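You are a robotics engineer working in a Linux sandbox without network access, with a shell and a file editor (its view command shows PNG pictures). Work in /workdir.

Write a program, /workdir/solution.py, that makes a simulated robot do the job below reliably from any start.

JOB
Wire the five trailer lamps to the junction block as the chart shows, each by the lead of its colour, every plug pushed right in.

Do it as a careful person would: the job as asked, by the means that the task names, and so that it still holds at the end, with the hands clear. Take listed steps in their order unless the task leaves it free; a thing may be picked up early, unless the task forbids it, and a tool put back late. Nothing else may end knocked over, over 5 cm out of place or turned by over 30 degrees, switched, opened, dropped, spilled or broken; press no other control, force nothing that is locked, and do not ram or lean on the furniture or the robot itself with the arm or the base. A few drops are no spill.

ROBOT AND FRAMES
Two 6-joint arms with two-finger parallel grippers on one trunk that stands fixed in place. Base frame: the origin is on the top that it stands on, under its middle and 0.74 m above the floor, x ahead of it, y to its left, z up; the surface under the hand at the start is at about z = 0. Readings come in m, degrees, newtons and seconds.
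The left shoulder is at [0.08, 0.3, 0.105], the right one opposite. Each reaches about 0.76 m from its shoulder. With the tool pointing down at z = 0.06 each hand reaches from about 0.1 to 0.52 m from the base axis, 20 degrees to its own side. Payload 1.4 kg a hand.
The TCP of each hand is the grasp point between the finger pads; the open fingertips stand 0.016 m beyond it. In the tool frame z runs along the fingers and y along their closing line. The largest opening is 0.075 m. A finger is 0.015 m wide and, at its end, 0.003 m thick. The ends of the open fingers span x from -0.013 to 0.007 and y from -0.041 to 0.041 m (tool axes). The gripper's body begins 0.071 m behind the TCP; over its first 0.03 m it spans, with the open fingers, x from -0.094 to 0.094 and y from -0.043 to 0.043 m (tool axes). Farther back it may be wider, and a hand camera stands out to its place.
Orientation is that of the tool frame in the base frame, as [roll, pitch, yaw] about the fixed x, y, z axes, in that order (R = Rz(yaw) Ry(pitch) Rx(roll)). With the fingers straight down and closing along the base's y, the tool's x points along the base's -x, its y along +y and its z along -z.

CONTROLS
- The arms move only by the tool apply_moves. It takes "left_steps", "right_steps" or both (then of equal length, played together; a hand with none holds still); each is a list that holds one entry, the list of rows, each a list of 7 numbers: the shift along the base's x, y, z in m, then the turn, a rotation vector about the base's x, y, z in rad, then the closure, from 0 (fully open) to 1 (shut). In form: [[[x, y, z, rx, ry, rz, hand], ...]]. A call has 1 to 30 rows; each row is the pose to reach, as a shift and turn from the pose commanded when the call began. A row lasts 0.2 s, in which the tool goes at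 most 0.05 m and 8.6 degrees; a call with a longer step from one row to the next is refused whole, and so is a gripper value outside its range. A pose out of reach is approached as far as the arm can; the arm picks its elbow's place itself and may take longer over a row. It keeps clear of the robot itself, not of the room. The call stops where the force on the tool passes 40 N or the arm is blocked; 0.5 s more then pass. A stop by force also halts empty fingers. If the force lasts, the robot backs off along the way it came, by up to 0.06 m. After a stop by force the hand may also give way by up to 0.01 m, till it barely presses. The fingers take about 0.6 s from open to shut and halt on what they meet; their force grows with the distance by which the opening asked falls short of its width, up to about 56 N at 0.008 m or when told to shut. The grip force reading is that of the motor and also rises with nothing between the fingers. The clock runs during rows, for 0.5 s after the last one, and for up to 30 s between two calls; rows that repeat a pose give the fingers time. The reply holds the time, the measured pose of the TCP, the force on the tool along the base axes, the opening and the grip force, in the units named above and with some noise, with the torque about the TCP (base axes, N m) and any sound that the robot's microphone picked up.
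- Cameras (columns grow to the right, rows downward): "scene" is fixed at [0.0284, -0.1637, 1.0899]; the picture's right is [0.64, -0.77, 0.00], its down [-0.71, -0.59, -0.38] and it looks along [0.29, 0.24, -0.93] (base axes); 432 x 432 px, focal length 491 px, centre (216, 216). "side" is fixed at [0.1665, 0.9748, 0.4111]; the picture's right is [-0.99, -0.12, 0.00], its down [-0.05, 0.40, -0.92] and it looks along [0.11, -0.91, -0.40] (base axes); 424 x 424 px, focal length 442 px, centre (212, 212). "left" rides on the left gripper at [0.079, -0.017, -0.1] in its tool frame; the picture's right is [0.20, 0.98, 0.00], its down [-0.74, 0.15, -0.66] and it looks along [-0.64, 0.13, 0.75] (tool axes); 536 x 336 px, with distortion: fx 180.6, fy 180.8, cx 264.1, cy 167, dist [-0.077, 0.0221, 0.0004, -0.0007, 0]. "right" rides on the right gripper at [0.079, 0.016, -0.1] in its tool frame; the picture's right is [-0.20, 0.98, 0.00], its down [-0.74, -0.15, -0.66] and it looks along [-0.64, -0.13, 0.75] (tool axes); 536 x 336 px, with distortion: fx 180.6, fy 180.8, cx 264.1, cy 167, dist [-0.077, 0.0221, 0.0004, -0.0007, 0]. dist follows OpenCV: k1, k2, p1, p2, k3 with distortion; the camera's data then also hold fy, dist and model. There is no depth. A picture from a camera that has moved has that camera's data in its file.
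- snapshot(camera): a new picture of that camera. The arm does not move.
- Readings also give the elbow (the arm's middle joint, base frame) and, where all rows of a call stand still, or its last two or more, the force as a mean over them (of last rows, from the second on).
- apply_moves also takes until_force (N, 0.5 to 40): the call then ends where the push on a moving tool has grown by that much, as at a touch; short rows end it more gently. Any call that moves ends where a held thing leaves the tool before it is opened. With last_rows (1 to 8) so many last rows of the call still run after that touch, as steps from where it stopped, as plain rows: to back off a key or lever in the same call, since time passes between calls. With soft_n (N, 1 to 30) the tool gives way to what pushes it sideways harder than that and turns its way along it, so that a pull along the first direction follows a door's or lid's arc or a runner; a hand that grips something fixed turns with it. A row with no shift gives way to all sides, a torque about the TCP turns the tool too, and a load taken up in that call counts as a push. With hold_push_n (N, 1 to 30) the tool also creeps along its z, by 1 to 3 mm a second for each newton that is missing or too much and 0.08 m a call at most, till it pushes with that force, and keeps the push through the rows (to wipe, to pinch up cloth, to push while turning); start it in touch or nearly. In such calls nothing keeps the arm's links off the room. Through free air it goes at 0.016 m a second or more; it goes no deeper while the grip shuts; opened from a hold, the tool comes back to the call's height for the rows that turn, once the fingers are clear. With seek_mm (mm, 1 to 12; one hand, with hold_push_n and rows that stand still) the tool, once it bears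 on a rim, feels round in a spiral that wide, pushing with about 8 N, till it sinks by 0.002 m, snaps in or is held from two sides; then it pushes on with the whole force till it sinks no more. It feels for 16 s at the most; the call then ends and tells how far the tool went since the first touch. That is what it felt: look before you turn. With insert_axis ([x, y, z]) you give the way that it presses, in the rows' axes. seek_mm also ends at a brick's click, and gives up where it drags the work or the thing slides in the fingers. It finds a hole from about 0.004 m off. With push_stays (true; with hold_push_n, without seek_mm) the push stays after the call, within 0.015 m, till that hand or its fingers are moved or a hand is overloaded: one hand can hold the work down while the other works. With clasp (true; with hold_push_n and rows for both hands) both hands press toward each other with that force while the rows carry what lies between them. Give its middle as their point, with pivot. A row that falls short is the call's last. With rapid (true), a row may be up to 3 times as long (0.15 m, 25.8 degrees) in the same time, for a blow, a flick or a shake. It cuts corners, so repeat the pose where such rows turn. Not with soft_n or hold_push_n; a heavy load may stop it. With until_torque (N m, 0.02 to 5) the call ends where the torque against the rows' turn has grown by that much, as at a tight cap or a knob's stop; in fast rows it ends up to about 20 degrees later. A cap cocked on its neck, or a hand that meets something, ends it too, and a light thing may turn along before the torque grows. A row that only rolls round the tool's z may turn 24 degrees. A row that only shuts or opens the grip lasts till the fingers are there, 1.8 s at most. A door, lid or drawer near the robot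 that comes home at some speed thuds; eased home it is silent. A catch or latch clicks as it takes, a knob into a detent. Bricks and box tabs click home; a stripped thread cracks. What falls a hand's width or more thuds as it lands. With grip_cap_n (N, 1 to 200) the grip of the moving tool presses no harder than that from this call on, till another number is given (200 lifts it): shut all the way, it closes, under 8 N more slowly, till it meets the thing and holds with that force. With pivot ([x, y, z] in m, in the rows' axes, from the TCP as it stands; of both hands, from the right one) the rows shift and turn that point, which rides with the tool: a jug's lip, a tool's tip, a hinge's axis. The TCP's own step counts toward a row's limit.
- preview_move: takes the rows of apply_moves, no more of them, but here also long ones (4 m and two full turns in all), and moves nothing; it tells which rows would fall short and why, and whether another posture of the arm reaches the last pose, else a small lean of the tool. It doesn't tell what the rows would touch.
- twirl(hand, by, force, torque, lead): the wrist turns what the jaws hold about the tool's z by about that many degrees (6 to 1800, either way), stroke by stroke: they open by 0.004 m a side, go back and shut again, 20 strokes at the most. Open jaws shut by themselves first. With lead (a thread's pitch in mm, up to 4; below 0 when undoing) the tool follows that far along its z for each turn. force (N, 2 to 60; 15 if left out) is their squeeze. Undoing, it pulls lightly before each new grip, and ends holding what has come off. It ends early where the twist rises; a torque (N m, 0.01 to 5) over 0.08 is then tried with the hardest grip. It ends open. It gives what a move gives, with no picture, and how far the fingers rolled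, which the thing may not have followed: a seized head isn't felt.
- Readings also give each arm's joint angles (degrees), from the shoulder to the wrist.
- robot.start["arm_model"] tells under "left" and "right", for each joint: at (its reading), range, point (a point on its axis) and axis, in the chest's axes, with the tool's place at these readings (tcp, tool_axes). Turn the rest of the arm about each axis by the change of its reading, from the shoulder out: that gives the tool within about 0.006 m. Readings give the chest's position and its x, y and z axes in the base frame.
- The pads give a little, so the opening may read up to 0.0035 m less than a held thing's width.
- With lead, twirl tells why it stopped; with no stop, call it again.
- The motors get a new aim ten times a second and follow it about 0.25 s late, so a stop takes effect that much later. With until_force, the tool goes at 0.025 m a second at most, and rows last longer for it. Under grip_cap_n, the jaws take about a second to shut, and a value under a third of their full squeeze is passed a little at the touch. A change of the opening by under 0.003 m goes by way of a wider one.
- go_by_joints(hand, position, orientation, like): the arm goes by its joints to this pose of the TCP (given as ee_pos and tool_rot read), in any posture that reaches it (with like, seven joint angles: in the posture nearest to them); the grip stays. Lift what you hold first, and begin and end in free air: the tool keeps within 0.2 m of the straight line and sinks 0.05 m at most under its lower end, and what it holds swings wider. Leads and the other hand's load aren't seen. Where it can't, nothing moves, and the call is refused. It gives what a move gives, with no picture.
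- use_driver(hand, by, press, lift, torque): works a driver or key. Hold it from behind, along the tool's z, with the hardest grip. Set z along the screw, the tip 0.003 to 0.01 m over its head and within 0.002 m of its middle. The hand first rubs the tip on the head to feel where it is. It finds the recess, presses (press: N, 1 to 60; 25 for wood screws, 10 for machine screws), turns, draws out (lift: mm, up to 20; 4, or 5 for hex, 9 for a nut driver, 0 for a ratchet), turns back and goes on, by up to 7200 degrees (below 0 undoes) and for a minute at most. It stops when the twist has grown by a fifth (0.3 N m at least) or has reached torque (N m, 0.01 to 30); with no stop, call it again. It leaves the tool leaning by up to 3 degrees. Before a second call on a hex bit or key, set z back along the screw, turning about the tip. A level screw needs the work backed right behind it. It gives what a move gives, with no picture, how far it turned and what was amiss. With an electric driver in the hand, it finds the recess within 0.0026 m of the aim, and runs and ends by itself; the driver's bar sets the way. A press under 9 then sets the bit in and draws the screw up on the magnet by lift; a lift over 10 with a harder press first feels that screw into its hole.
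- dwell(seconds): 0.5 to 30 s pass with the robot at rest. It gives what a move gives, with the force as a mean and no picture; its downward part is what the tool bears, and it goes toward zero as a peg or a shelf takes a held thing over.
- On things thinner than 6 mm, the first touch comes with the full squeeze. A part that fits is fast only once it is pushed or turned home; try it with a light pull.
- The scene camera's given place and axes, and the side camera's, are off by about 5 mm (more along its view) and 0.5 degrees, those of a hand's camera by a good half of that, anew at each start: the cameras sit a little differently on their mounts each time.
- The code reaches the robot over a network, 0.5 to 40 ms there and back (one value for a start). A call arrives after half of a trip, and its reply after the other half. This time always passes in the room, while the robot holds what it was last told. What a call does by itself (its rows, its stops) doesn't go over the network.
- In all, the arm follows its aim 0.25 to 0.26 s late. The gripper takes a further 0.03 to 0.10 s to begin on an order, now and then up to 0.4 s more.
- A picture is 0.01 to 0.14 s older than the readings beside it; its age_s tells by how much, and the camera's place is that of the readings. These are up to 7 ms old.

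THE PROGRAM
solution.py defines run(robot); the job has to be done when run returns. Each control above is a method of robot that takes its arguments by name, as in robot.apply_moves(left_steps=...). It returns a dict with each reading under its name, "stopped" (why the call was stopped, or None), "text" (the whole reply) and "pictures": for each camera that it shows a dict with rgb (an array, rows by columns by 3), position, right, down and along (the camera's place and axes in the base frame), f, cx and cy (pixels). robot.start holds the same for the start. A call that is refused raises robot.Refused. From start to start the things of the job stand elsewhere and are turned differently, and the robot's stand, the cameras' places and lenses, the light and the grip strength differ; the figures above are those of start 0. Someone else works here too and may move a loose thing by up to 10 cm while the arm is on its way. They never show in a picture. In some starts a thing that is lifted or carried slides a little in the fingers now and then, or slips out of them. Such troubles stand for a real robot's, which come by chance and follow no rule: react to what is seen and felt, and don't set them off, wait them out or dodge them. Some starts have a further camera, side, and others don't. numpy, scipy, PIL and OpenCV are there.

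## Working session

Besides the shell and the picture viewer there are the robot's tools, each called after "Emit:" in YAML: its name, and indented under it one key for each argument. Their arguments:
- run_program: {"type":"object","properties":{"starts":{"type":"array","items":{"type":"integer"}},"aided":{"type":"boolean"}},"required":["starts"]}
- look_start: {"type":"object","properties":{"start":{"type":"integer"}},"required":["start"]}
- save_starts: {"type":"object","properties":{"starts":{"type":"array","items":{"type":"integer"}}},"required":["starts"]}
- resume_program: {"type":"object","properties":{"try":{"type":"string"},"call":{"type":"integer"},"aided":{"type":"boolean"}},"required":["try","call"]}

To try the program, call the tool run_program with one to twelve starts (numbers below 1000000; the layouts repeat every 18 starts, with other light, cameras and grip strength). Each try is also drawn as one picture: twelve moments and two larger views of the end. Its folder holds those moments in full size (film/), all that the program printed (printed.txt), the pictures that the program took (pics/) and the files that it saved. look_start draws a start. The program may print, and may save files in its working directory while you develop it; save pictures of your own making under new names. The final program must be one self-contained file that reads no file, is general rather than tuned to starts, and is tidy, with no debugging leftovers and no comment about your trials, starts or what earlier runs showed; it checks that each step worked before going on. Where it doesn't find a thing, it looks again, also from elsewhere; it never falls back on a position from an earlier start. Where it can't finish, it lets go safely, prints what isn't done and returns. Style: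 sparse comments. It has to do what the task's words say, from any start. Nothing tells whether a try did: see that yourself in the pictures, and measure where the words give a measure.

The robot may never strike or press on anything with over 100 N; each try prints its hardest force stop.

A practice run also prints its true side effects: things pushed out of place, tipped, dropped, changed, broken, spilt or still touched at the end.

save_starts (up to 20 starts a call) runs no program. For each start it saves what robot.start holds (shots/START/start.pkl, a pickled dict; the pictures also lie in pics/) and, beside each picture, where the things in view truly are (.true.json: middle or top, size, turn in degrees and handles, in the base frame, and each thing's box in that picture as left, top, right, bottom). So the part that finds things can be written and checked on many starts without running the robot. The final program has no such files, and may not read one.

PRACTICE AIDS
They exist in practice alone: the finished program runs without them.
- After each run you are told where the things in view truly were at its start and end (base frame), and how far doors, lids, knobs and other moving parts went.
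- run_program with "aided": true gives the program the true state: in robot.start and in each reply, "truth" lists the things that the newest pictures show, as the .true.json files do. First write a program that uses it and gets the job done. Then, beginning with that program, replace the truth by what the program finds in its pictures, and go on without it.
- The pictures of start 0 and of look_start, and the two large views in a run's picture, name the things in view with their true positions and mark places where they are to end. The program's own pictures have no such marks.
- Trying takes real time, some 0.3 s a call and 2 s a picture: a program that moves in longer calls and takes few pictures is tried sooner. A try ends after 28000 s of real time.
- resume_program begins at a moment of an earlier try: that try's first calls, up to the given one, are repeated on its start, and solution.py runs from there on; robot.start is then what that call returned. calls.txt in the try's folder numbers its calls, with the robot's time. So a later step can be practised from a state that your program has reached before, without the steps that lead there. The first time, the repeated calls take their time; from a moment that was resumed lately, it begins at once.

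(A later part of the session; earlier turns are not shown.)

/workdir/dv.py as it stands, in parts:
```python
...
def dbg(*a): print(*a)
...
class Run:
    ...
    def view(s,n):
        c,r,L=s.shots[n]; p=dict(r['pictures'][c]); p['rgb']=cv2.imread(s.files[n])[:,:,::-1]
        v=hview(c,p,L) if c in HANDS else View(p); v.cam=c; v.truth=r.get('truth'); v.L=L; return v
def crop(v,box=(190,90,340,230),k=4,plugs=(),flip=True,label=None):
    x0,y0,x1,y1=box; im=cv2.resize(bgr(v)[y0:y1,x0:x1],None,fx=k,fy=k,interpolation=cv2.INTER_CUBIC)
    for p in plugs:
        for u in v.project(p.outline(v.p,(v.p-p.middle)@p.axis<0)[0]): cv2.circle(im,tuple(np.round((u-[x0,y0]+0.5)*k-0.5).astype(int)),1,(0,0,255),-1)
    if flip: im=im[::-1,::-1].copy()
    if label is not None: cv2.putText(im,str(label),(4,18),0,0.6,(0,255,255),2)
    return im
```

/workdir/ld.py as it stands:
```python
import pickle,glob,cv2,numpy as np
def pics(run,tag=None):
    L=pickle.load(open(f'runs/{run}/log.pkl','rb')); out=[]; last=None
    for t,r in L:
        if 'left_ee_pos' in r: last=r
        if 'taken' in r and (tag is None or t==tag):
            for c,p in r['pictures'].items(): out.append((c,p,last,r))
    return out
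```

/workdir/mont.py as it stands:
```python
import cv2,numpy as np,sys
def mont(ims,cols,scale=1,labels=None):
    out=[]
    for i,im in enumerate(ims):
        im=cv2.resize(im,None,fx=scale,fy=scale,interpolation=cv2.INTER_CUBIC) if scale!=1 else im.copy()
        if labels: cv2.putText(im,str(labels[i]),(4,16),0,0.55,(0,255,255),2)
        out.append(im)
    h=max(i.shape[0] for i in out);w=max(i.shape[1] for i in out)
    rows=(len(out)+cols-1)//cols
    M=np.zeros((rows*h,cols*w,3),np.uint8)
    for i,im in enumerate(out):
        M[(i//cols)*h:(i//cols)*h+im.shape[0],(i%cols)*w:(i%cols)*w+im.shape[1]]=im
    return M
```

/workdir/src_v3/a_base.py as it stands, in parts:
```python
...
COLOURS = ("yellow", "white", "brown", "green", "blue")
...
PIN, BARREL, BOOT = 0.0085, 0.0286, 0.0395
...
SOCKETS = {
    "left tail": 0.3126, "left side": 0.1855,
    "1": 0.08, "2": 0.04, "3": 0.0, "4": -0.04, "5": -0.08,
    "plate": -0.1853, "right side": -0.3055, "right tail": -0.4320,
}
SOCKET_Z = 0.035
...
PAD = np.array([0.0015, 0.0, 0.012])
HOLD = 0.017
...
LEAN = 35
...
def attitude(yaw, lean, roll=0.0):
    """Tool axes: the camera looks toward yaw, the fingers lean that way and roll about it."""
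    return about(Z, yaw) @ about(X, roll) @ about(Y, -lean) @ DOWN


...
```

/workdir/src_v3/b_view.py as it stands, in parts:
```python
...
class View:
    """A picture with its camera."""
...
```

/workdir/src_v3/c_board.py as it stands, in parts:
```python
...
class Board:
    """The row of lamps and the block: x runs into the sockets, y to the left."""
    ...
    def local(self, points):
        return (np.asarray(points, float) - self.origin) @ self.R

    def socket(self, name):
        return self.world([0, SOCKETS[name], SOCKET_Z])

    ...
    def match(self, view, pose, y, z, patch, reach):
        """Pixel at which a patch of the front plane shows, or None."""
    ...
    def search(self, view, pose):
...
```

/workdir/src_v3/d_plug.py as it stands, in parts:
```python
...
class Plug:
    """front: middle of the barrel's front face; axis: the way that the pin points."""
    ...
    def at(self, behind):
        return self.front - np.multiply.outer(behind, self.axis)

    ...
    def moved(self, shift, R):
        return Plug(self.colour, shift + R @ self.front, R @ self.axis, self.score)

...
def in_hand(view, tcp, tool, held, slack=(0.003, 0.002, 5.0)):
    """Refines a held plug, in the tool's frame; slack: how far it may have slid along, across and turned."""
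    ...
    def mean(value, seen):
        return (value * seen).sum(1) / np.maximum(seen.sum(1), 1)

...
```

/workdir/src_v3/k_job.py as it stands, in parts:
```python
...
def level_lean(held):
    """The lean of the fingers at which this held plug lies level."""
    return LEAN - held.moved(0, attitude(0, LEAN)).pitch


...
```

```bash
cd /workdir; cat > t32.py <<'EOF'
# insertion attempts: believed tip vs truth just before the slide
from dv import *
import sys,dv,re
dv.dbg=lambda *a:None
rows=[]
for d in sorted(glob.glob(f'runs/{sys.argv[1]}_start*')):
    r=Run(d.split('/')[1]); b=[k for n in r.keeps for t,k in r.keeps[n] if t=='board'][0]; B=Board(b['origin'],b['yaw'])
    last={}
    for n in sorted(r.calls):
        for t in r.calls[n][2].get('truth') or []:
            if 'plug' in t['name'] and abs(t['centre'][2]-0.034)<0.0015 and abs(t['tilt']-90)<6:
                l=B.local(t['centre']); name=min(SOCKETS,key=lambda k:abs(SOCKETS[k]-l[1]))
                if abs(l[0]+0.0155)<0.015: last[name]=np.array(t['centre'])
    X0=np.median([c[0] for c in last.values()]); Y0=np.median([c[1]-SOCKETS[k] for k,c in last.items()])
    H={n:k for n in r.keeps for t,k in r.keeps[n] if t=='held'}
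    lines=open(d+'/dbg.txt').read().split('\n'); att=0; cur=None
    for i,l in enumerate(lines):
        m=re.match(r'\[(\d+)\] (\w+)',l)
        if not m: continue
        n,w=int(m[1]),m[2]
        if w=='held': att=0; first=l; n0=n
        if w=='hold': nh=n; score=float(l.split('lean')[1].split()[1])
        if w=='contact':
            depth=float(l.split()[2]); k=H[nh]; nxt=next(x for x in lines[i+1:] if re.search('MISS|HOME|DROPPED',x)); ok='HOME' in nxt
            p=Plug(k['colour'],k['front'],k['axis']).moved(*k['tool']); name=min(SOCKETS,key=lambda s:abs(SOCKETS[s]-B.local(p.front)[1]))
            pred=B.local(p.at(-PIN))-[0,SOCKETS[name],SOCKET_Z]
            home=last.get(name,np.array([X0,Y0+SOCKETS[name],0]))*[1,1,0]+0.0345*Z
            T=min([t for t in r.calls[nh][2]['truth'] if t['name']==k['colour']+' plug'],key=lambda t:np.linalg.norm(t['centre']-home))
            tilt=T['tilt']-90; tip=T['centre']-home+0.024*np.array([np.cos(np.radians(tilt)),0,np.sin(np.radians(tilt))])-0.0155*X
            e=(tip-pred)*1e3; A=attitude(0,LEAN); hold=A@(Plug('',k['front'],k['axis']).at(HOLD)-PAD)*1e3
            rows.append(dict(s=d.split('start')[1],n=nh,n0=n0,att=att,name=name,hand=r.shots[nh][0],colour=k['colour'],ok=ok,e=e,tilt=tilt,pitch=p.pitch,score=score,depth=depth,hold=hold,tip=tip*1e3,first=first))
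            att+=1
pickle.dump(rows,open('v/att.pkl','wb'))
for x in rows:
    if x['att']==0 and (len(sys.argv)>2 or not x['ok']):
        print('%2s %4d %-10s %s %-6s %s err %5.1f %5.1f %5.1f across %5.1f | tilt %3.0f believed %3.0f score %.2f | hold %5.1f %5.1f | depth %5.1f | %s'%(x['s'],x['n'],x['name'],x['hand'][0],x['colour'],'ok ' if x['ok'] else 'BAD',*x['e'],x['e'][2]+0.36*x['e'][0],x['tilt'],x['pitch'],x['score'],x['hold'][0],x['hold'][2],x['depth'],x['first'].split('held')[1]))
for a in range(5): print(a,sum(x['att']==a for x in rows),sum(x['att']==a and x['ok'] for x in rows))
EOF
python3 t32.py 008
```

```text
 0  183 left side  l brown  BAD err   6.8   0.0  10.7 across  13.1 | tilt  13 believed  -5 score 0.81 | hold  -6.9  -3.8 | depth  -7.9 |  [-3.7 0. -1.9] lean 36.829
 0  321 right side l blue   BAD err   5.4   3.5  11.7 across  13.6 | tilt   1 believed -20 score 0.80 | hold  -1.4  -3.6 | depth  -5.9 |  [-0.4 0. -0.9] lean 33.947
 1  283 plate      l white  BAD err   5.0   0.4  -2.7 across  -0.9 | tilt  -4 believed  -4 score 0.74 | hold  -3.7  -0.1 | depth  -4.7 |  [-1.9 0. -0.1] lean 37.198
10  192 plate      l white  BAD err   1.9   0.0  15.0 across  15.7 | tilt  15 believed -10 score 0.69 | hold  -7.6  -3.4 | depth  -2.9 |  [-2.2 0. 0.5] lean 40.348
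10  284 plate      r white  BAD err   0.0   0.0  17.6 across  17.6 | tilt  17 believed -12 score 0.67 | hold  -5.7  -4.4 | depth  -1.3 |  [1.5 0. 0.3] lean 39.015
10  687 plate      l white  BAD err   6.0   1.6   3.0 across   5.1 | tilt  -4 believed -11 score 0.79 | hold -28.0   5.8 | depth -12.4 |  [-4.9 0. -2.3] lean 38.978
10 1064 3          l brown  BAD err  11.7   0.3  11.5 across  15.7 | tilt   0 believed -27 score 0.68 | hold  -2.6  -3.6 | depth -12.1 |  [-3.6 0. 0.6] lean 33.844
10 1128 3          l brown  BAD err   8.1   0.9  10.3 across  13.2 | tilt  13 believed  -5 score 0.74 | hold  -3.7  -3.1 | depth  -7.2 |  [-2.9 0. 0.1] lean 36.088
11   49 1          r yellow BAD err  -2.1  -0.5  -0.1 across  -0.9 | tilt  -2 believed  -0 score 1.00 | hold  -9.4  -1.0 | depth   1.9 |  [-1.9 0. -2.1] lean 34.068
11  440 right side r blue   BAD err   2.1   0.7  -1.4 across  -0.6 | tilt   5 believed   3 score 0.63 | hold   0.3  -1.8 | depth   1.8 |  [ 1.7 0. -1.9] lean 32.775
14  193 plate      l white  BAD err   5.8   0.9  -3.2 across  -1.2 | tilt  -3 believed  -2 score 0.79 | hold  -4.2   0.2 | depth  -4.2 |  [-0.4 0. -0.3] lean 34.157
15   75 right side r blue   BAD err   5.5   0.3  11.4 across  13.3 | tilt   1 believed -22 score 0.83 | hold  -0.1  -4.9 | depth  -6.5 |  [ 0.1 0. -1.2] lean 35.873
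15  594 right tail r green  BAD err   4.7   0.0   8.7 across  10.4 | tilt   1 believed -16 score 0.75 | hold  -0.5  -3.1 | depth  -5.2 |  [ 1.2 0. -0.9] lean 35.130
15  701 right tail r green  BAD err   3.8   0.4  12.1 across  13.5 | tilt   1 believed -21 score 0.83 | hold  -0.2  -4.0 | depth  -4.9 |  [-0.7 0. -0.7] lean 35.907
15  889 right tail r green  BAD err   3.5  -0.9  11.7 across  12.9 | tilt  12 believed  -8 score 0.64 | hold  -3.5  -2.7 | depth  -4.7 |  [-1.8 0. 0.2] lean 34.367
17   46 right side r blue   BAD err   1.2   1.3  13.4 across  13.9 | tilt  16 believed  -9 score 0.63 | hold  -2.0  -1.9 | depth  -2.4 |  [-1.8 0. 0.4] lean 34.643
17  224 2          l white  BAD err   4.2   0.4  -2.5 across  -1.0 | tilt  -8 believed  -4 score 0.94 | hold -16.1   0.3 | depth  -8.8 |  [ 6.5 0. -7.4] lean 27.190
17  293 2          r white  BAD err   5.0  -0.9  -1.1 across   0.7 | tilt  -2 believed   1 score 0.85 | hold  -6.4  -2.6 | depth  -5.2 |  [ 1.4 0. -3.2] lean 38.027
17  727 left tail  l yellow BAD err   2.9  -6.9   5.9 across   6.9 | tilt  -2 believed  -8 score 0.80 | hold  -4.9  -0.4 | depth  -3.4 |  [-2.7 0. -0.1] lean 34.706
 2  109 4          r green  BAD err   0.9   0.7  -1.6 across  -1.3 | tilt   1 believed   1 score 0.88 | hold  -7.6  -3.2 | depth   0.9 |  [-2. 0. -5.8] lean 34.368
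 2  264 plate      l white  BAD err   5.6   0.3  -3.5 across  -1.5 | tilt  -1 believed   0 score 0.76 | hold -15.7   2.3 | depth  -4.0 |  [-6.7 0. 0.8] lean 41.994
 2  371 plate      l white  BAD err   1.0   0.6  19.9 across  20.2 | tilt  17 believed -15 score 0.66 | hold  -2.0  -4.6 | depth  -1.1 |  [1.5 0. 2. ] lean 38.288
 2  508 1          r yellow BAD err  -0.7  -0.7   0.6 across   0.4 | tilt   1 believed  -1 score 0.94 | hold  -6.5   0.6 | depth   2.1 |  [-1.7 0. -2. ] lean 34.606
 3  142 plate      l white  BAD err -33.0  -0.2   6.6 across  -5.3 | tilt   2 believed -11 score 0.55 | hold  23.4  -2.6 | depth  16.7 |  [18.3 0. -7.3] lean 38.442
 3  278 plate      r white  BAD err   2.6  -0.1   8.0 across   8.9 | tilt  10 believed  -4 score 0.66 | hold -17.7  -2.0 | depth  -2.9 |  [ 1.1 0. -9. ] lean 30.994
 3  440 plate      l white  BAD err   4.1   1.1  -1.7 across  -0.3 | tilt  -1 believed  -2 score 0.90 | hold -10.6   0.7 | depth  -2.8 |  [-1.2 0. 0.4] lean 39.964
 3  499 left side  l brown  BAD err   7.1   0.2  -1.8 across   0.7 | tilt   0 believed  -2 score 0.60 | hold  -3.4   1.1 | depth  -4.9 |  [0.8 0. 1.1] lean 33.168
 3 1009 1          l yellow BAD err   0.9  -0.1   0.0 across   0.3 | tilt   0 believed  -0 score 0.90 | hold  -5.4  -0.6 | depth   3.0 |  [-1.9 0. 0.1] lean 35.240
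 5  171 3          r brown  BAD err   0.3   0.1  16.0 across  16.1 | tilt  18 believed  -9 score 0.80 | hold   2.2  -4.6 | depth   0.0 |  [1.3 0. 1. ] lean 35.341
 5  244 4          r green  BAD err   0.5   0.2   0.8 across   1.0 | tilt  15 believed  15 score 0.74 | hold   2.0  -0.5 | depth   1.6 |  [-0.3 0. 0.8] lean 34.892
 5  301 1          r yellow BAD err   0.9  -0.3  -1.1 across  -0.7 | tilt   1 believed   1 score 0.86 | hold  -3.4   1.1 | depth   0.1 |  [1.3 0. 0.1] lean 35.034
 5  446 right tail r green  BAD err   3.8  -0.5  -0.4 across   1.0 | tilt   3 believed  -0 score 0.76 | hold -10.3  -0.0 | depth  -1.1 |  [ 1. 0. -2.5] lean 33.808
 5  636 plate      r white  BAD err   2.1   0.6  13.8 across  14.5 | tilt  13 believed -10 score 0.78 | hold  -3.8  -3.5 | depth  -2.6 |  [-0.1 0. -0. ] lean 36.362
 5  728 plate      r white  BAD err   3.7   0.1  14.4 across  15.7 | tilt  15 believed -11 score 0.63 | hold  -0.9  -4.2 | depth  -5.2 |  [ 0.7 0. -0.3] lean 35.138
 5 1007 plate      r white  BAD err   2.7  -0.8  -2.8 across  -1.9 | tilt   1 believed   6 score 0.66 | hold   4.0  -1.9 | depth  -2.5 |  [ 1.2 0. -0.4] lean 40.357
 7  142 2          l white  BAD err   4.6   1.2  -2.7 across  -1.1 | tilt  -4 believed  -2 score 0.90 | hold -17.5   2.6 | depth  -6.4 |  [ 1.9 0. -4. ] lean 33.714
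 7  222 1          r yellow BAD err  -0.5  -0.5   0.3 across   0.1 | tilt   0 believed   1 score 0.81 | hold  -4.0  -3.7 | depth   2.7 |  [-1.4 0. -2.4] lean 36.618
 8  203 right side r blue   BAD err   1.3   0.9  16.0 across  16.4 | tilt  15 believed -13 score 0.91 | hold   2.5  -7.7 | depth  -1.5 |  [-1.5 0. -2. ] lean 35.485
 8  579 right tail r green  BAD err  -0.7   0.3  15.8 across  15.6 | tilt  19 believed  -9 score 0.79 | hold  -4.0  -3.0 | depth  -0.4 |  [-2.1 0. 1.3] lean 34.527
 8 1123 plate      r white  BAD err   0.1   1.5  -2.0 across  -1.9 | tilt  -9 believed  -3 score 0.69 | hold -22.2   0.2 | depth -10.3 |  [-14.6 0. 2.2] lean 41.531
0 154 114
1 40 2
2 38 8
3 30 1
4 29 1
```

```bash
cd /workdir; cat > t33.py <<'EOF'
from dv import *
import re
rows=pickle.load(open('v/att.pkl','rb'))
for c in COLOURS:
  for blk in (True,False):
    R=[x for x in rows if x['att']==0 and x['colour']==c and x['name'].isdigit()==blk and abs(x['e'][2]+0.36*x['e'][0])<4]
    first=np.array([[float(v) for v in re.findall(r'-?\d+\.\d*',x['first'].split('held')[1])] for x in R])
    e=np.array([x['e'] for x in R]); hold=np.array([x['hold'] for x in R]); true=hold+e
    print('%-6s %s n=%2d fit err x %4.1f±%3.1f across %4.1f±%3.1f y %4.1f±%3.1f | true-pick x'%(c,'block' if blk else 'lamp ',len(R),e[:,0].mean(),e[:,0].std(),(e[:,2]+.36*e[:,0]).mean(),(e[:,2]+.36*e[:,0]).std(),e[:,1].mean(),e[:,1].std()),' '.join('%.0f'%v+('' if x['ok'] else '!') for v,x in zip(true[:,0]-first[:,0],R)),'| true x',' '.join('%.0f'%v+('' if x['ok'] else '!') for v,x in zip(true[:,0],R)))
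EOF
python3 t33.py; f=runs/008_start11/dbg.txt;  awk -F'[][]' '$2>=28 && $2<=75' $f | grep -v "^\[[0-9]*\] sight" | cut -c1-170
```

```text
yellow block n=15 fit err x  0.6±1.2 across  0.2±0.8 y -0.4±0.4 | true-pick x -3 2 -3 -10! -1 1 3 -2 -5! -0 -3! -4! -0 -3! -3 | true x -1 -1 3 -12! -1 3 2 -2 -7! -2 -5! -2! -0 -5! -1
yellow lamp  n=12 fit err x  2.8±1.4 across  0.1±0.7 y  0.2±0.6 | true-pick x 3 -0 -0 3 7 -4 -0 2 0 2 1 1 | true x -0 2 -1 2 6 -3 -0 1 1 1 0 1
white  block n=14 fit err x  4.2±0.8 across -0.8±0.6 y  0.4±0.5 | true-pick x 5 3 6 7 6 3 -18! -3! 4 4 8 -15! 2 2 | true x 4 3 4 5 7 4 -12! -1! 3 2 5 -13! 3 -0
white  lamp  n=17 fit err x  3.4±1.8 across -1.0±0.5 y  0.4±0.6 | true-pick x -3 3! -3 -4 5 2! 5 -4 6 -3! -4 -5! 6! -5 5 -7! -3 | true x -4 1! -4 -3 5 2! 7 -6 7 -10! -4 -7! 7! -3 6 -22! -2
brown  block n=12 fit err x  2.0±1.2 across  0.1±0.6 y  0.4±0.4 | true-pick x 4 3 9 4 0 -0 5 1 4 -1 0 -0 | true x 4 1 5 3 -1 -2 3 -2 2 -0 -1 0
brown  lamp  n=15 fit err x  3.5±1.5 across -0.4±0.7 y -0.0±0.4 | true-pick x 2 2 4 2 5 -2 -5 -1 3 -2 5 3! 1 -1 4 | true x -0 1 3 2 6 -2 -2 -0 3 -5 5 4! -0 -3 4
green  block n=13 fit err x  1.8±0.8 across -0.1±0.6 y  0.3±0.5 | true-pick x 1 0 3 2 1 -1 -1 -5! -3 -0 3! -2 0 | true x 0 1 2 1 -1 -1 -2 -7! -2 -0 3! -1 -6
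green  lamp  n=12 fit err x  2.5±1.1 across -0.1±0.8 y -0.4±0.3 | true-pick x -0 3 2 5 3 3 0 -1 3 -4 -8! -5 | true x -2 4 3 4 1 2 -1 -5 2 -2 -7! -2
blue   block n=12 fit err x  3.7±0.9 across -0.3±0.5 y  0.7±0.3 | true-pick x 2 -1 3 5 1 3 1 3 -1 -6 3 -3 | true x 1 2 1 2 1 3 -0 4 -1 -5 3 -2
blue   lamp  n=11 fit err x  3.7±1.0 across -0.6±0.5 y  0.1±0.6 | true-pick x 1 4 1! 5 1 5 4 2 -1 2 3 | true x 1 3 2! 5 2 4 4 2 -1 5 4
[31] plugs ye(403,232|88|0.92) ye(395,-366|-85|0.88) wh(221,-231|-96|0.86) wh(321,354|76|0.70) br(384,-180|-94|0.93) br(360,415|93|0.85) gr(171,-293|-98|0.83) gr(233,294|
[31] options ye>1:0.7 bl>5:1.2 wh>2:1.9 gr>4:2.0 br>3:2.0 br>left side:2.2
[31] GRASP yellow right behind 0.017 [ 394.6 -364.2 6.5] -84.688 flip 0 lean 35 roll 9 -> 1 entry 10 cost 0.809
[31] travel right 17
[32]  mv r 18 [179.3 42.3 -57.1] [-16.6 -32.2 -84.7] -> t61.4 [ 379.2 -357.6 94.2] F [-0.3 0. 1.2] w30.2 
[33] refind [ 401.1 -372.1 7. ] -86.480 pitch -0.129 1.000 1.000 true (394 -363 7) tilt 90
[33] room [25. 25.]
[34]  mv r 3 [ 19.8 -6.2 -41.5] [-0.3 -0.2 -1.7] -> t62.9 [ 398.3 -362.6 52.2] F [-0.7 0.1 0.9] w22.8 
[35] refind [ 397.5 -374.9 6.3] -87.247 pitch 0.686 0.964 0.929 true (394 -363 7) tilt 90
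[35] room [25. 25.]
[36]  mv r 2 [ -3. -4.4 -15.8] [-0.6 0.3 -1.2] -> t64.0 [ 395.6 -366.2 36. ] F [-0.2 0.2 1. ] w22.8 
[37] down 0 along 1.220 up -15.915 pitch 1.167 0.814 true (394 -363 7) tilt 90
[38]  mv r 4 [ -1.2 -1.3 -15.9] [ 0. -0.2 -0. ] -> t65.5 [ 395.5 -368.5 21.6] F [2.2 2.6 8.8] w22.8 
[39] down 1 along -4.538 up -0.418 pitch 2.404 0.819 true (394 -363 7) tilt 90
[40]  mv r 2 [-0.2 4.5 0. ] [ 0.1 -0.1 0.1] -> t66.5 [ 395.8 -366.6 22. ] F [3. 0.9 4.8] w22.8 
[41] down 2 along -2.424 up -0.828 pitch 2.451 0.839 true (394 -363 7) tilt 90
[42]  mv r 3 [ 0. 0. -1.8] [0. 0. 0.] -> t67.8 [ 392.8 -366.9 20.9] F [-3.3 0.2 8.1] w12.2 
[43]  mv r 5 [-1.7 17.9 45. ] [-0. -0. 0.] -> t69.3 [ 392.4 -348.2 62.4] F [ 0.5 -0.3 -1. ] w12.3 
[43] held [-1.9 0. -2.1] lean 34.068
[43] travel right 24
[44]  mv r 25 [-24.9 483.3 4.8] [ 3.1 -2.6 86.6] -> t74.9 [368.8 134.9 69.9] F [-0.4 -0.2 1.4] w12.2 
[45] hold [-8.3 -0.5 -1.4] lean 33.778 0.955 tip [-35.4 -4.1 11.4] true (370 126 47) tilt 89
[46]  mv r 3 [18.6 2.7 -4.2] [1. 0.7 0.1] -> t76.9 [387.2 138. 64.2] F [-6.6 -9. -2.4] w12.2 
[47] hold [-9. -0.4 -1.2] lean 34.014 0.957 tip [-18.7 -0.4 6.3] true (387 129 42) tilt 88
[48]  mv r 3 [ 9.7 -0.2 -2.3] [-0. 0. -0.] -> t78.5 [396.6 138.8 62.4] F [0.7 2.3 1. ] w12.2 
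[49] hold [-9.4 -0.4 -1. ] lean 33.797 1.000 tip [-9.4 0.5 3.8] true (396 130 39) tilt 88
[49] aim [ 0. 1.1 -0.3]
[50]  mv r 2 [ 4. -0.9 -1. ] [0. 0. 0.] -> t80.0 [400.4 136.6 60.8] F [-0.3 -0.3 1.7] w12.2 
[51]  mv r 2 [ 4. 0.2 -1.3] [0. 0. 0.] -> t80.9 [404.1 137.4 59.4] F [-3.5 -4.6 -0.5] w12.2 
[52]  mv r 2 [ 4. 0.1 -0.5] [0. 0. 0.] -> t81.8 [407.4 137.2 59.6] F [-6.7 -7.5 -1.7] w12.2 
[53]  mv r 2 [ 4. -0. -0.7] [0. 0. 0.] -> t82.8 [407.7 136.8 59.1] F [-6.4 -5.2 -0.6] w12.2 
[53] contact 1.878 
[54]  mv r 5 [36.5 1.4 22.1] [ 2. -8.5 -4.9] -> t84.3 [411.6 134.5 60.2] F [-18.5 -9.9 -3.2] w12.2 
[54] push 11.000 moved [ 0.9 -2.3 0.3] [-0.7 -0.3 -1.1] 
[55]  mv r 3 [10.4 -0.3 6.7] [ 0.7 -2.5 -1.5] -> t85.5 [413.1 133.9 60.7] F [-18.6 -6.4 -2.8] w12.2 
[55] push 14.080 moved [ 2.4 -2.9 0.8] [-0.7 -0.6 -1.5] 
[56]  mv r 3 [ 9.4 -0.6 6.5] [ 0.7 -2.3 -1.5] -> t86.6 [414.3 133. 60.8] F [-16. 5.2 4.7] w12.2 
[56] push 16.940 moved [ 3.6 -3.8 0.9] [-0.7 -0.9 -1.7] 
[57]  mv r 3 [ 8.4 -0.9 6.2] [ 0.7 -2.1 -1.4] -> t87.7 [415.3 132.5 61.2] F [-19.6 4.5 1.9] w12.2 
[57] push 19.580 moved [ 4.6 -4.3 1.3] [-0.7 -1.1 -1.8] 
[58]  mv r 3 [ 7.5 -1. 5.9] [ 0.6 -1.9 -1.3] -> t88.9 [416.3 131.9 61.5] F [-28.4 -6.1 -3. ] w12.2 
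[58] push 22.000 moved [ 5.6 -4.9 1.6] [-0.9 -1.1 -2.2] 
[59]  mv r 5 [-74.9 1. -45.8] [-5.1 18.3 10.9] -> t90.4 [407.4 136.6 59.6] F [-2.4 -1.2 -0.4] w12.1 
[59] relaxed [-3.3 -0.2 -0.3]
[60]  mv r 1 [-3.3 -0.2 -0.3] [-0.2 0.4 -0.1] -> t91.2 [405.8 136.6 58.6] F [ 6.4 10.8 0. ] w12.1 
[60] MISS 0 0.001 true (405 127 35) tilt 87
[61]  mv r 3 [-12. 0.1 0. ] [0. 0. 0.] -> t92.4 [394.2 136.9 56.3] F [4.3 5.8 0.3] w12.1 
[62]  mv r 3 [-5.4 0.4 11.9] [ 0.6 -1.5 -0.7] -> t93.5 [389.5 137.1 68.8] F [3.6 4.1 0.1] w12.1 
[63] hold [-9.6 -0.5 -1. ] lean 34.769 1.000 tip [-14.8 -2.7 9.2] true (391 127 45) tilt 88
[64]  mv r 2 [ 5.9 2.1 -2.6] [ 0. 0. -0.] -> t95.2 [394.1 140.6 68.6] F [-2.9 -4.3 -1.9] w12.1 
[65] hold [-9.2 -0.5 -1.3] lean 34.785 1.000 tip [-11.2 2.1 9.5] true (394 132 46) tilt 88
[65] aim [0. 2.8 2.3]
[66]  mv r 2 [ 3.7 -2.6 -3.5] [0. 0. 0.] -> t96.7 [397.9 138.3 65.8] F [-1.3 0. 0.5] w12.1 
[67] hold [-9.1 -0.5 -1.3] lean 34.409 1.000 tip [-7.8 -0.1 7. ] true (398 130 43) tilt 88
[67] aim [0. 0.3 1. ]
[68]  mv r 2 [ 4. -0.1 -2.3] [0. 0. 0.] -> t98.1 [401.9 137.5 62.9] F [-2.8 -4.6 -1.5] w12.1 
[69]  mv r 2 [ 4. 0.2 -1.3] [0. 0. 0.] -> t99.0 [406.6 137.8 61.6] F [-3.7 -4.5 -1.2] w12.1 
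[70]  mv r 2 [ 4. -0. -0.8] [0. 0. 0.] -> t100.0 [407.9 137.7 59.8] F [-4.4 -4.5 -1.5] w12.1 
[71]  mv r 2 [ 4. -0. -2.7] [0. 0. 0.] -> t100.9 [408.3 137.3 59. ] F [-7.7 -5.9 2.6] w12.1 
[71] contact 2.599 
[72]  mv r 5 [35.1 2.4 22.2] [ 2.4 -8.2 -4.6] -> t102.4 [412. 135.2 60.5] F [-15.8 -6.6 -2.3] w12.1 
[72] push 11.000 moved [ 0.7 -2.1 0.7] [-0.8 -0.4 -1. ] 
[73]  mv r 3 [10.4 -0.3 6.7] [ 0.7 -2.5 -1.6] -> t103.6 [413.4 134.3 60.9] F [-16.4 0.2 -0.2] w12.1 
[73] push 14.080 moved [ 2.1 -3. 1.1] [-1. -0.7 -1.4] 
[74]  mv r 3 [ 9.4 -0.6 6.5] [ 0.7 -2.3 -1.5] -> t104.7 [414.2 133.5 60.9] F [-23.2 -6.1 -1.7] w12.1 
[74] push 16.940 moved [ 2.9 -3.8 1.1] [-1.2 -0.7 -1.7] 
[75]  mv r 3 [ 8.4 -0.9 6.3] [ 0.7 -2.1 -1.4] -> t105.9 [415.6 132.7 61.3] F [-18.6 5.3 3.6] w12.1 
[75] push 19.580 moved [ 4.3 -4.6 1.5] [-1. -1.1 -1.7] 
```

```bash
cd /workdir; cat > t34.py <<'EOF'
from dv import *
import re
rows=pickle.load(open('v/att.pkl','rb'))
R=[x for x in rows if x['ok']]
print('true depth at contact, ok:',np.round(np.sort([x['depth']+x['e'][0] for x in R])).astype(int))
R=[x for x in rows if not x['ok'] and abs(x['e'][2]+0.36*x['e'][0])<4]
print('bad:',[(x['att'],round(x['depth']+x['e'][0]),round(x['hold'][0]+x['e'][0]),round(x['tip'][2]+0.36*x['tip'][0],1),round(x['tip'][1],1)) for x in R if x['depth']>-4])
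print('ok tip z at mouth',np.round(np.sort([x['tip'][2]+0.36*x['tip'][0] for x in rows if x['ok']]),1))
ims=[]
for x in [x for x in rows if x['att']==0 and x['e'][2]+0.36*x['e'][0]>8][:12]:
    r=Run('008_start'+x['s']); n=min(n for n in r.keeps if n>x['n0'] and any(t=='held' for t,k in r.keeps[n]))
    k=[k for t,k in r.keeps[n] if t=='held'][0]; v=r.view(n); v.p,v.R=k['p'],k['R']
    p=Plug(k['colour'],k['front'],k['axis']).moved(*k['tool'])
    ims.append(crop(v,(225,115,305,195),4,[p],label='%s/%d %.0f'%(x['s'],n,p.pitch)))
cv2.imwrite('v/a.png',np.vstack([np.hstack(ims[i:i+4]) for i in (0,4,8)]))
EOF
python3 t34.py
```

```text
true depth at contact, ok: [ 0  0  0  0  1  1  1  1  1  1  1  1  1  1  1  1  1  1  1  1  1  1  1  1  1  2  2  2  2  2  2  2  2  2  2  2  2  2  2  2  2  2  2  2  2  2  2  2  2  2  2  2  2  2  2  2  2  2  2  2  2  2  2  2  2  2
  2  2  2  2  3  3  3  3  3  3  3  3  3  3  3  3  3  3  3  3  3  3  3  3  3  3  3  3  3  3  4  4  4  4  4  4  4  4  4  4  4  4  4  4  4  4  4  4  4  4  4  4  5  5  5  5  5  6  8 10]
bad: [(1, 3, 3, np.float64(2.8), np.float64(-1.0)), (0, 0, -12, np.float64(-0.5), np.float64(0.0)), (1, 1, -11, np.float64(4.2), np.float64(0.0)), (2, 1, -11, np.float64(-0.6), np.float64(1.0)), (3, 1, -11, np.float64(1.0), np.float64(2.0)), (4, 1, -11, np.float64(0.0), np.float64(-4.0)), (0, 4, 2, np.float64(0.2), np.float64(1.0)), (1, 1, 3, np.float64(1.9), np.float64(1.0)), (4, 2, 4, np.float64(-1.9), np.float64(-1.0)), (1, 1, 0, np.float64(2.4), np.float64(-11.0)), (3, 0, 1, np.float64(-1.8), np.float64(-9.0)), (0, 2, -7, np.float64(-0.1), np.float64(1.0)), (1, 0, -6, np.float64(3.1), np.float64(1.0)), (2, 0, -7, np.float64(-1.5), np.float64(1.0)), (3, -1, -7, np.float64(-1.9), np.float64(2.0)), (4, 3, -7, np.float64(0.2), np.float64(-2.0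)), (0, 2, -10, np.float64(-0.5), np.float64(0.0)), (3, 3, 1, np.float64(-0.0), np.float64(2.0)), (0, 1, -7, np.float64(1.9), np.float64(-2.0)), (1, 1, -7, np.float64(3.6), np.float64(-2.0)), (2, 1, -7, np.float64(-0.6), np.float64(-1.0)), (3, 0, -7, np.float64(-0.6), np.float64(1.0)), (4, 0, -7, np.float64(3.1), np.float64(-4.0)), (4, 0, -11, np.float64(-7.1), np.float64(-3.0)), (3, 1, -15, np.float64(1.3), np.float64(3.0)), (0, 1, -7, np.float64(2.5), np.float64(1.0)), (0, 4, -5, np.float64(0.4), np.float64(0.0)), (1, 1, -4, np.float64(4.3), np.float64(0.0)), (0, 2, 3, np.float64(1.2), np.float64(0.0)), (0, 1, -2, np.float64(0.5), np.float64(0.0)), (1, 0, -3, np.float64(3.4), np.float64(-1.0)), (2, 1, -3, np.float64(-1.8), np.float64(0.0)), (3, 2, -2, np.float64(-0.2), np.float64(4.0)), (4, -1, -3, np.float64(-0.1), np.float64(-1.0)), (0, 3, -7, np.float64(2.1), np.float64(0.0)), (2, 3, -7, np.float64(2.4), np.float64(-1.0)), (0, 0, 7, np.float64(-4.4), np.float64(-9.0)), (3, 0, 6, np.float64(-2.7), np.float64(3.0)), (4, 2, 7, np.float64(-0.2), np.float64(-2.0)), (0, 2, -5, np.float64(1.1), np.float64(-1.0)), (1, 3, -5, np.float64(4.2), np.float64(-3.0))]
ok tip z at mouth [-3.  -2.8 -2.  -2.  -1.9 -1.9 -1.6 -1.6 -1.5 -1.5 -1.2 -1.2 -1.2 -1.1 -1.1 -1.1 -1.  -1.  -1.  -0.9 -0.9 -0.9 -0.8 -0.8 -0.8 -0.8 -0.8 -0.8 -0.8 -0.8 -0.8 -0.8 -0.5 -0.4 -0.4 -0.4 -0.4 -0.3 -0.3
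 -0.3 -0.2 -0.  -0.   0.   0.1  0.1  0.1  0.1  0.2  0.2  0.2  0.2  0.2  0.2  0.2  0.2  0.2  0.3  0.3  0.4  0.4  0.4  0.4  0.4  0.4  0.5  0.5  0.5  0.6  0.6  0.6  0.6  0.7  0.8  0.8  0.8  0.9  0.9
  0.9  0.9  1.   1.   1.   1.   1.   1.   1.   1.   1.1  1.1  1.1  1.1  1.2  1.2  1.2  1.2  1.2  1.3  1.3  1.4  1.4  1.4  1.4  1.4  1.4  1.4  1.5  1.5  1.5  1.5  1.6  1.7  1.8  1.9  2.   2.1  2.1
  2.1  2.3  2.4  2.4  2.4  2.5  3.   3.1  3.5]
```

View /workdir/v/a.png

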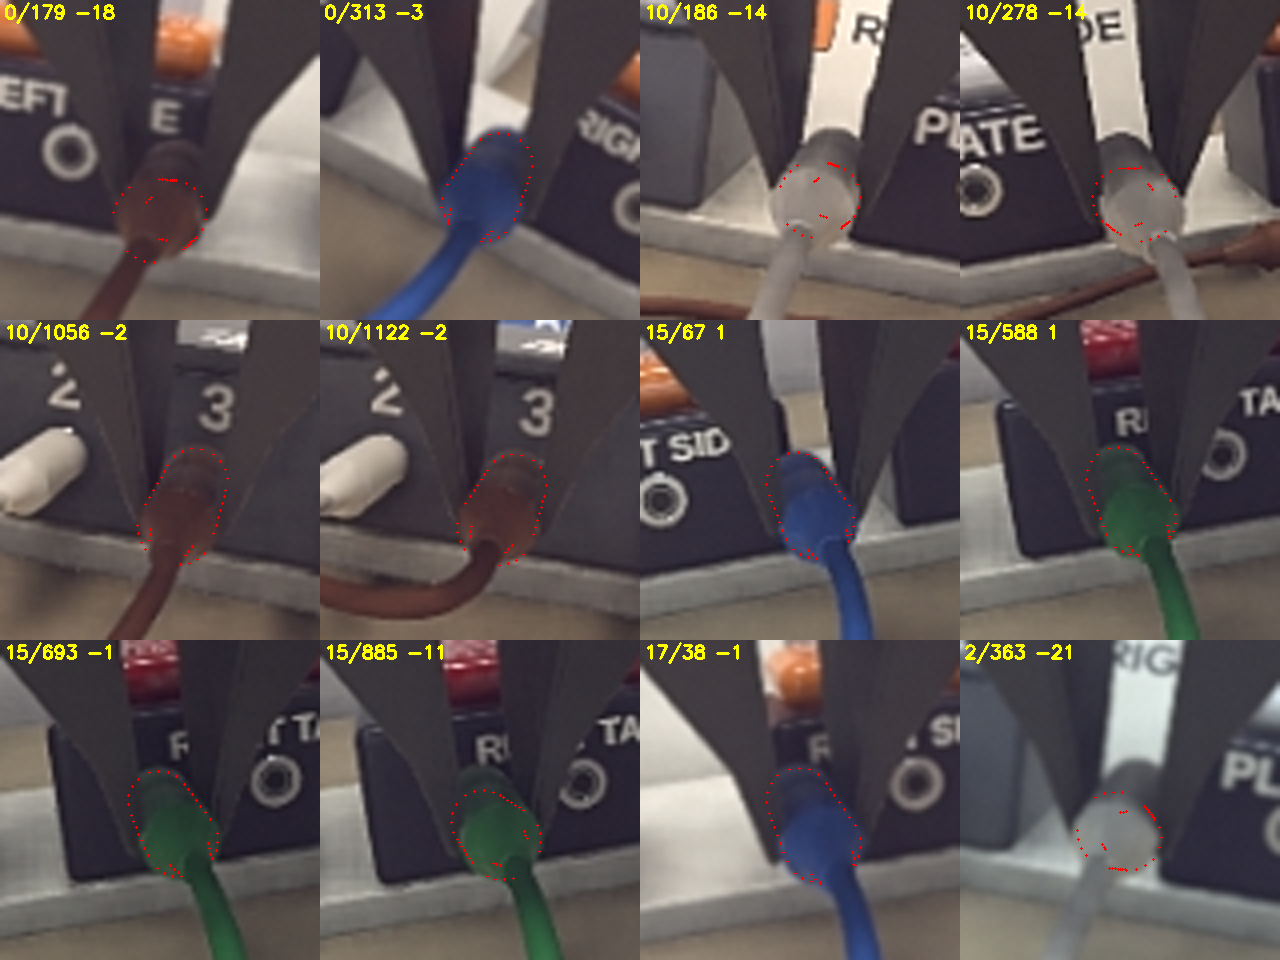

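```bash
cd /workdir; cat > t35.py <<'EOF'
# dataset: insertion sequences (views up to first contact) with true tips
from dv import *
import sys,dv,re
dv.dbg=lambda *a:None
seqs=[]
for d in sorted(glob.glob(f'runs/{sys.argv[1]}_start*')):
    r=Run(d.split('/')[1]); b=[k for n in r.keeps for t,k in r.keeps[n] if t=='board'][0]; B=Board(b['origin'],b['yaw'])
    last={}
    for n in sorted(r.calls):
        for t in r.calls[n][2].get('truth') or []:
            if 'plug' in t['name'] and abs(t['centre'][2]-0.034)<0.0015 and abs(t['tilt']-90)<6:
                l=B.local(t['centre']); name=min(SOCKETS,key=lambda k:abs(SOCKETS[k]-l[1]))
                if abs(l[0]+0.0155)<0.015: last[name]=np.array(t['centre'])
    X0=np.median([c[0] for c in last.values()]); Y0=np.median([c[1]-SOCKETS[k] for k,c in last.items()])
    H={n:k for n in r.keeps for t,k in r.keeps[n] if t=='held'}; cur=None
    for l in open(d+'/dbg.txt'):
        m=re.match(r'\[(\d+)\] (\w+)',l)
        if not m: continue
        n,w=int(m[1]),m[2]
        if w=='GRASP' and '-> (' not in l: name=l.split('-> ')[1].split(' entry')[0]
        if w=='held':
            f=[float(v) for v in re.findall(r'-?\d+\.\d*',l.split('held')[1])]; A=attitude(0,LEAN); ph=np.radians(LEAN-f[3])
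            ax=A.T@[np.cos(ph),0,np.sin(ph)]; cur=dict(s=d.split('start')[1],n=n,name=name,front=PAD+A.T@np.array(f[:3])/1e3+HOLD*ax,axis=ax,views=[])
        if w=='hold' and cur:
            k=H[n]; v=r.view(n); v.p,v.R=k['p'],k['R']; cur['colour']=k['colour']; cur['hand']=v.cam
            home=last.get(name,np.array([X0,Y0+SOCKETS[name],0]))*[1,1,0]+0.0345*Z
            T=min([t for t in v.truth if t['name']==k['colour']+' plug'],key=lambda t:np.linalg.norm(t['centre']-(home-B.socket(name)+k['tool'][0])))
            tilt=np.radians(T['tilt']-90); way=np.array([np.cos(tilt),0,np.sin(tilt)])
            tip=B.socket(name)+B.R@(T['centre']-home+0.024*way-0.0155*X)
            tp=Plug(k['colour'],tip-PIN*B.R@way,B.R@way).moved(-k['tool'][1].T@k['tool'][0],k['tool'][1].T)
            x0,y0=205,95; pic=dict(rgb=v.rgb[y0:y0+125,x0:x0+125].astype(np.uint8),tone=v.tone[y0:y0+125,x0:x0+125].astype(np.float32),K=v.K-[[0,0,x0],[0,0,y0],[0,0,0]],dist=v.dist,p=v.p,R=v.R)
            cur['views'].append(dict(n=n,pic=pic,tool=k['tool'],front=tp.front,axis=tp.axis))
        if w in('contact','NOT','DROPPED') and cur:
            if cur['views']: seqs.append(cur)
            cur=None
pickle.dump(seqs,open(f'v/seq{sys.argv[1]}.pkl','wb')); print(len(seqs),sum(len(s['views']) for s in seqs))
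EOF
python3 t35.py 008
cat > sq.py <<'EOF'
from dv import *
def mkview(pic):
    v=View.__new__(View); v.rgb=pic['rgb'].astype(np.float32); v.tone=pic['tone']; v.grey=v.tone.mean(2); v.K=pic['K']; v.dist=pic['dist']; v.p=pic['p']; v.R=pic['R']
    v.own=np.zeros(v.grey.shape,np.float32); v._masks=None; v._signals={}; return v
def load(*names):
    seqs=[s for n in names for s in pickle.load(open(f'v/seq{n}.pkl','rb'))]
    for s in seqs:
        for w in s['views']: w['v']=mkview(w['pic']); w['true']=Plug(s['colour'],w['front'],w['axis'])
        s['pick']=Plug(s['colour'],s['front'],s['axis'])
    return seqs
A=attitude(0,LEAN)
def err(p,t):
    e=A@(t.at(-PIN)-p.at(-PIN))*1e3; return np.array([e[0],e[2]+0.36*e[0],level_lean(p)-level_lean(t)])
def report(tag,E):
    E=np.array(E); md=np.median(E,0); sd=1.48*np.median(abs(E-md),0)
    print('%-22s along %4.1f±%3.1f across %4.1f±%3.1f pitch %4.1f±%3.1f | across>1.5: %d >2.5: %d >5: %d; along>4 off: %d of %d'%(tag,md[0],sd[0],md[1],sd[1],md[2],sd[2],(abs(E[:,1])>1.5).sum(),(abs(E[:,1])>2.5).sum(),(abs(E[:,1])>5).sum(),(abs(E[:,0]-md[0])>4).sum(),len(E)))
EOF
cat > t36.py <<'EOF'
from sq import *
S=load('008')
report('pick',[err(s['pick'],s['views'][-1]['true']) for s in S])
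print('true pitch change',np.sort(np.round([level_lean(s['pick'])-level_lean(s['views'][-1]['true']) for s in S])).astype(int))
def run(tag,f):
    E=[]
    for s in S:
        h=s['pick']
        for w in s['views']: h=f(w,h,s['pick'])
        E.append(err(h,w['true'])); s[tag]=h
    report(tag,E); return E
def plain(w,h,p): return in_hand(w['v'],*w['tool'],h)
def anchored(sl):
    def f(w,h,p): return in_hand(w['v'],*w['tool'],Plug(h.colour,h.at(HOLD+0.008)+(HOLD+0.008)*p.axis,p.axis),sl)
    return f
run('iterated',plain); run('single',lambda w,h,p:plain(w,p,p)); run('anch5',anchored((0.003,0.002,5))); run('anch3',anchored((0.003,0.002,3)))
EOF
python3 t36.py
```

```text
154 547
pick                   along  1.1±3.2 across  0.2±1.2 pitch  1.6±1.8 | across>1.5: 27 >2.5: 3 >5: 0; along>4 off: 46 of 154
true pitch change [-11  -8  -5  -4  -4  -2  -2  -2  -1  -1  -1  -1  -1  -1  -1  -1  -1   0   0   0   0   0   0   0   0   0   0   0   0   0   0   0   0   0   0   0   0   0   0   0   0   0   0   0   0   1   1   1   1
   1   1   1   1   1   1   1   1   1   1   1   1   1   1   1   1   1   1   1   1   1   1   1   1   1   1   2   2   2   2   2   2   2   2   2   2   2   2   2   2   2   2   2   2   2   2   2   2   2
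   2   2   2   2   2   2   2   2   2   2   3   3   3   3   3   3   3   3   3   3   3   3   3   4   4   4   4   4   4   4   4   4   4   4   5   5   5   5   5   5   5   5   6   6   6   6   6   6   7
   7   7   7   8   9   9  10]
iterated               along  3.0±1.4 across -0.2±0.8 pitch  0.0±1.9 | across>1.5: 11 >2.5: 5 >5: 5; along>4 off: 5 of 154
single                 along  2.4±1.8 across -0.1±0.8 pitch  0.3±1.9 | across>1.5: 13 >2.5: 7 >5: 4; along>4 off: 9 of 154
anch5                  along  3.0±1.5 across -0.1±0.8 pitch  0.5±1.9 | across>1.5: 12 >2.5: 8 >5: 6; along>4 off: 8 of 154
anch3                  along  3.0±1.8 across -0.0±0.8 pitch  0.7±1.7 | across>1.5: 12 >2.5: 7 >5: 4; along>4 off: 6 of 154
```

```bash
cd /workdir; ls; wc -l src/*.py; cat mk.py devwrap.py
```

```text
ba.py
ba2.py
col1.py
devwrap.py
dv.py
geo.py
ld.py
lib0.py
mk.py
mont.py
pics
ring1.py
runs
sh.py
shots
solution.py
sq.py
src
src_v1
src_v2
src_v3
start0
t1.py
t10.py
t11.py
t12.py
t13.py
t14.py
t15.py
t16.py
t17.py
t18.py
t19.py
t2.py
t20.py
t21.py
t22.py
t23.py
t24.py
t25.py
t26.py
t27.py
t28.py
t29.py
t3.py
t30.py
t31.py
t32.py
t33.py
t34.py
t35.py
t36.py
t4.py
t5.py
t6.py
t7.py
t8.py
t9.py
v
x1.py
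x2.py
   114 src/a_base.py
   164 src/b_view.py
   174 src/c_board.py
   291 src/d_plug.py
   252 src/e_arm.py
   117 src/f_cell.py
   198 src/g_plan.py
    48 src/h_chart.py
   213 src/j_watch.py
   340 src/k_job.py
  1911 total
import sys,glob
s=''.join(open(f).read() for f in sorted(glob.glob('/workdir/src/[a-y]_*.py')))
for f in sys.argv[1:]: s+=open(f).read()
s+=open('/workdir/devwrap.py').read()
compile(s,'x','exec'); open('/workdir/solution.py','w').write(s); print(len(s.split('\n')),'lines')


import pickle as _pk, time as _tm, traceback as _tb
_LOG = []
_T0 = _tm.time()
def dbg(*a):
    s = ' '.join(np.array2string(x, precision=1, suppress_small=True) if isinstance(x, np.ndarray) else ('%.3f' % x if isinstance(x, float) else str(x)) for x in a)
    with open('dbg.txt', 'a') as f: f.write('[%d] %s\n' % (_Proxy.n, ' '.join(s.split(' ')).replace('   ', ' ').replace('  ', ' ')))
def keep(tag, **k):
    _LOG.append(('keep', _Proxy.n, tag, k))
def truth(colour, near):
    T = [t for t in (_Proxy.me.truth or []) if t['name'] == colour + ' plug']
    if not T: return None
    t = min(T, key=lambda t: np.linalg.norm(np.array(t['centre']) - near))
    return '(%.0f %.0f %.0f) tilt %s' % (*(np.array(t['centre']) * 1e3), t['tilt'])
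class _Proxy:
    n = 0
    def __init__(s, robot):
        _Proxy.me = s; s._r = robot; s.start = robot.start; s.Refused = robot.Refused; s.truth = robot.start.get('truth'); _LOG.append(('start', 0, {}, s._strip(robot.start)))
    def _strip(s, r):
        r = dict(r)
        if 'pictures' in r: r['pictures'] = {c: {k: v for k, v in p.items() if k != 'rgb'} for c, p in r['pictures'].items()}
        return r
    def __getattr__(s, name):
        f = getattr(s._r, name)
        def call(**k):
            r = f(**k); _Proxy.n += 1
            _LOG.append((name, _Proxy.n, k, s._strip(r)))
            if 'truth' in r: s.truth = r['truth']
            if name == 'apply_moves':
                h = 'left' if 'left_steps' in k else 'right'; rows = k[h + '_steps'][0]
                extra = [l for l in r['text'].split('\n') if ':' not in l[:22] or l.startswith('sound')]
                dbg('   mv', h[0], len(rows), np.array(rows[-1][:3]) * 1e3, np.degrees(rows[-1][3:6]), {a: b for a, b in k.items() if 'steps' not in a} or '', '-> t%.1f' % r['time'], np.array(r[h + '_ee_pos']) * 1e3, 'F', np.array(r[h + '_ft_force']), 'w%.1f' % (r[h + '_width'] * 1e3), (r['stopped'] or '')[:75], r.get('heard', '') or '')
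            return r
        return call
_run = run
def run(robot):
    try:
        _run(_Proxy(robot))
    except Exception:
        dbg(_tb.format_exc()); print(_tb.format_exc()[-600:])
    finally:
        dbg('real', _tm.time() - _T0)
        _pk.dump(_LOG, open('log.pkl', 'wb'))
```

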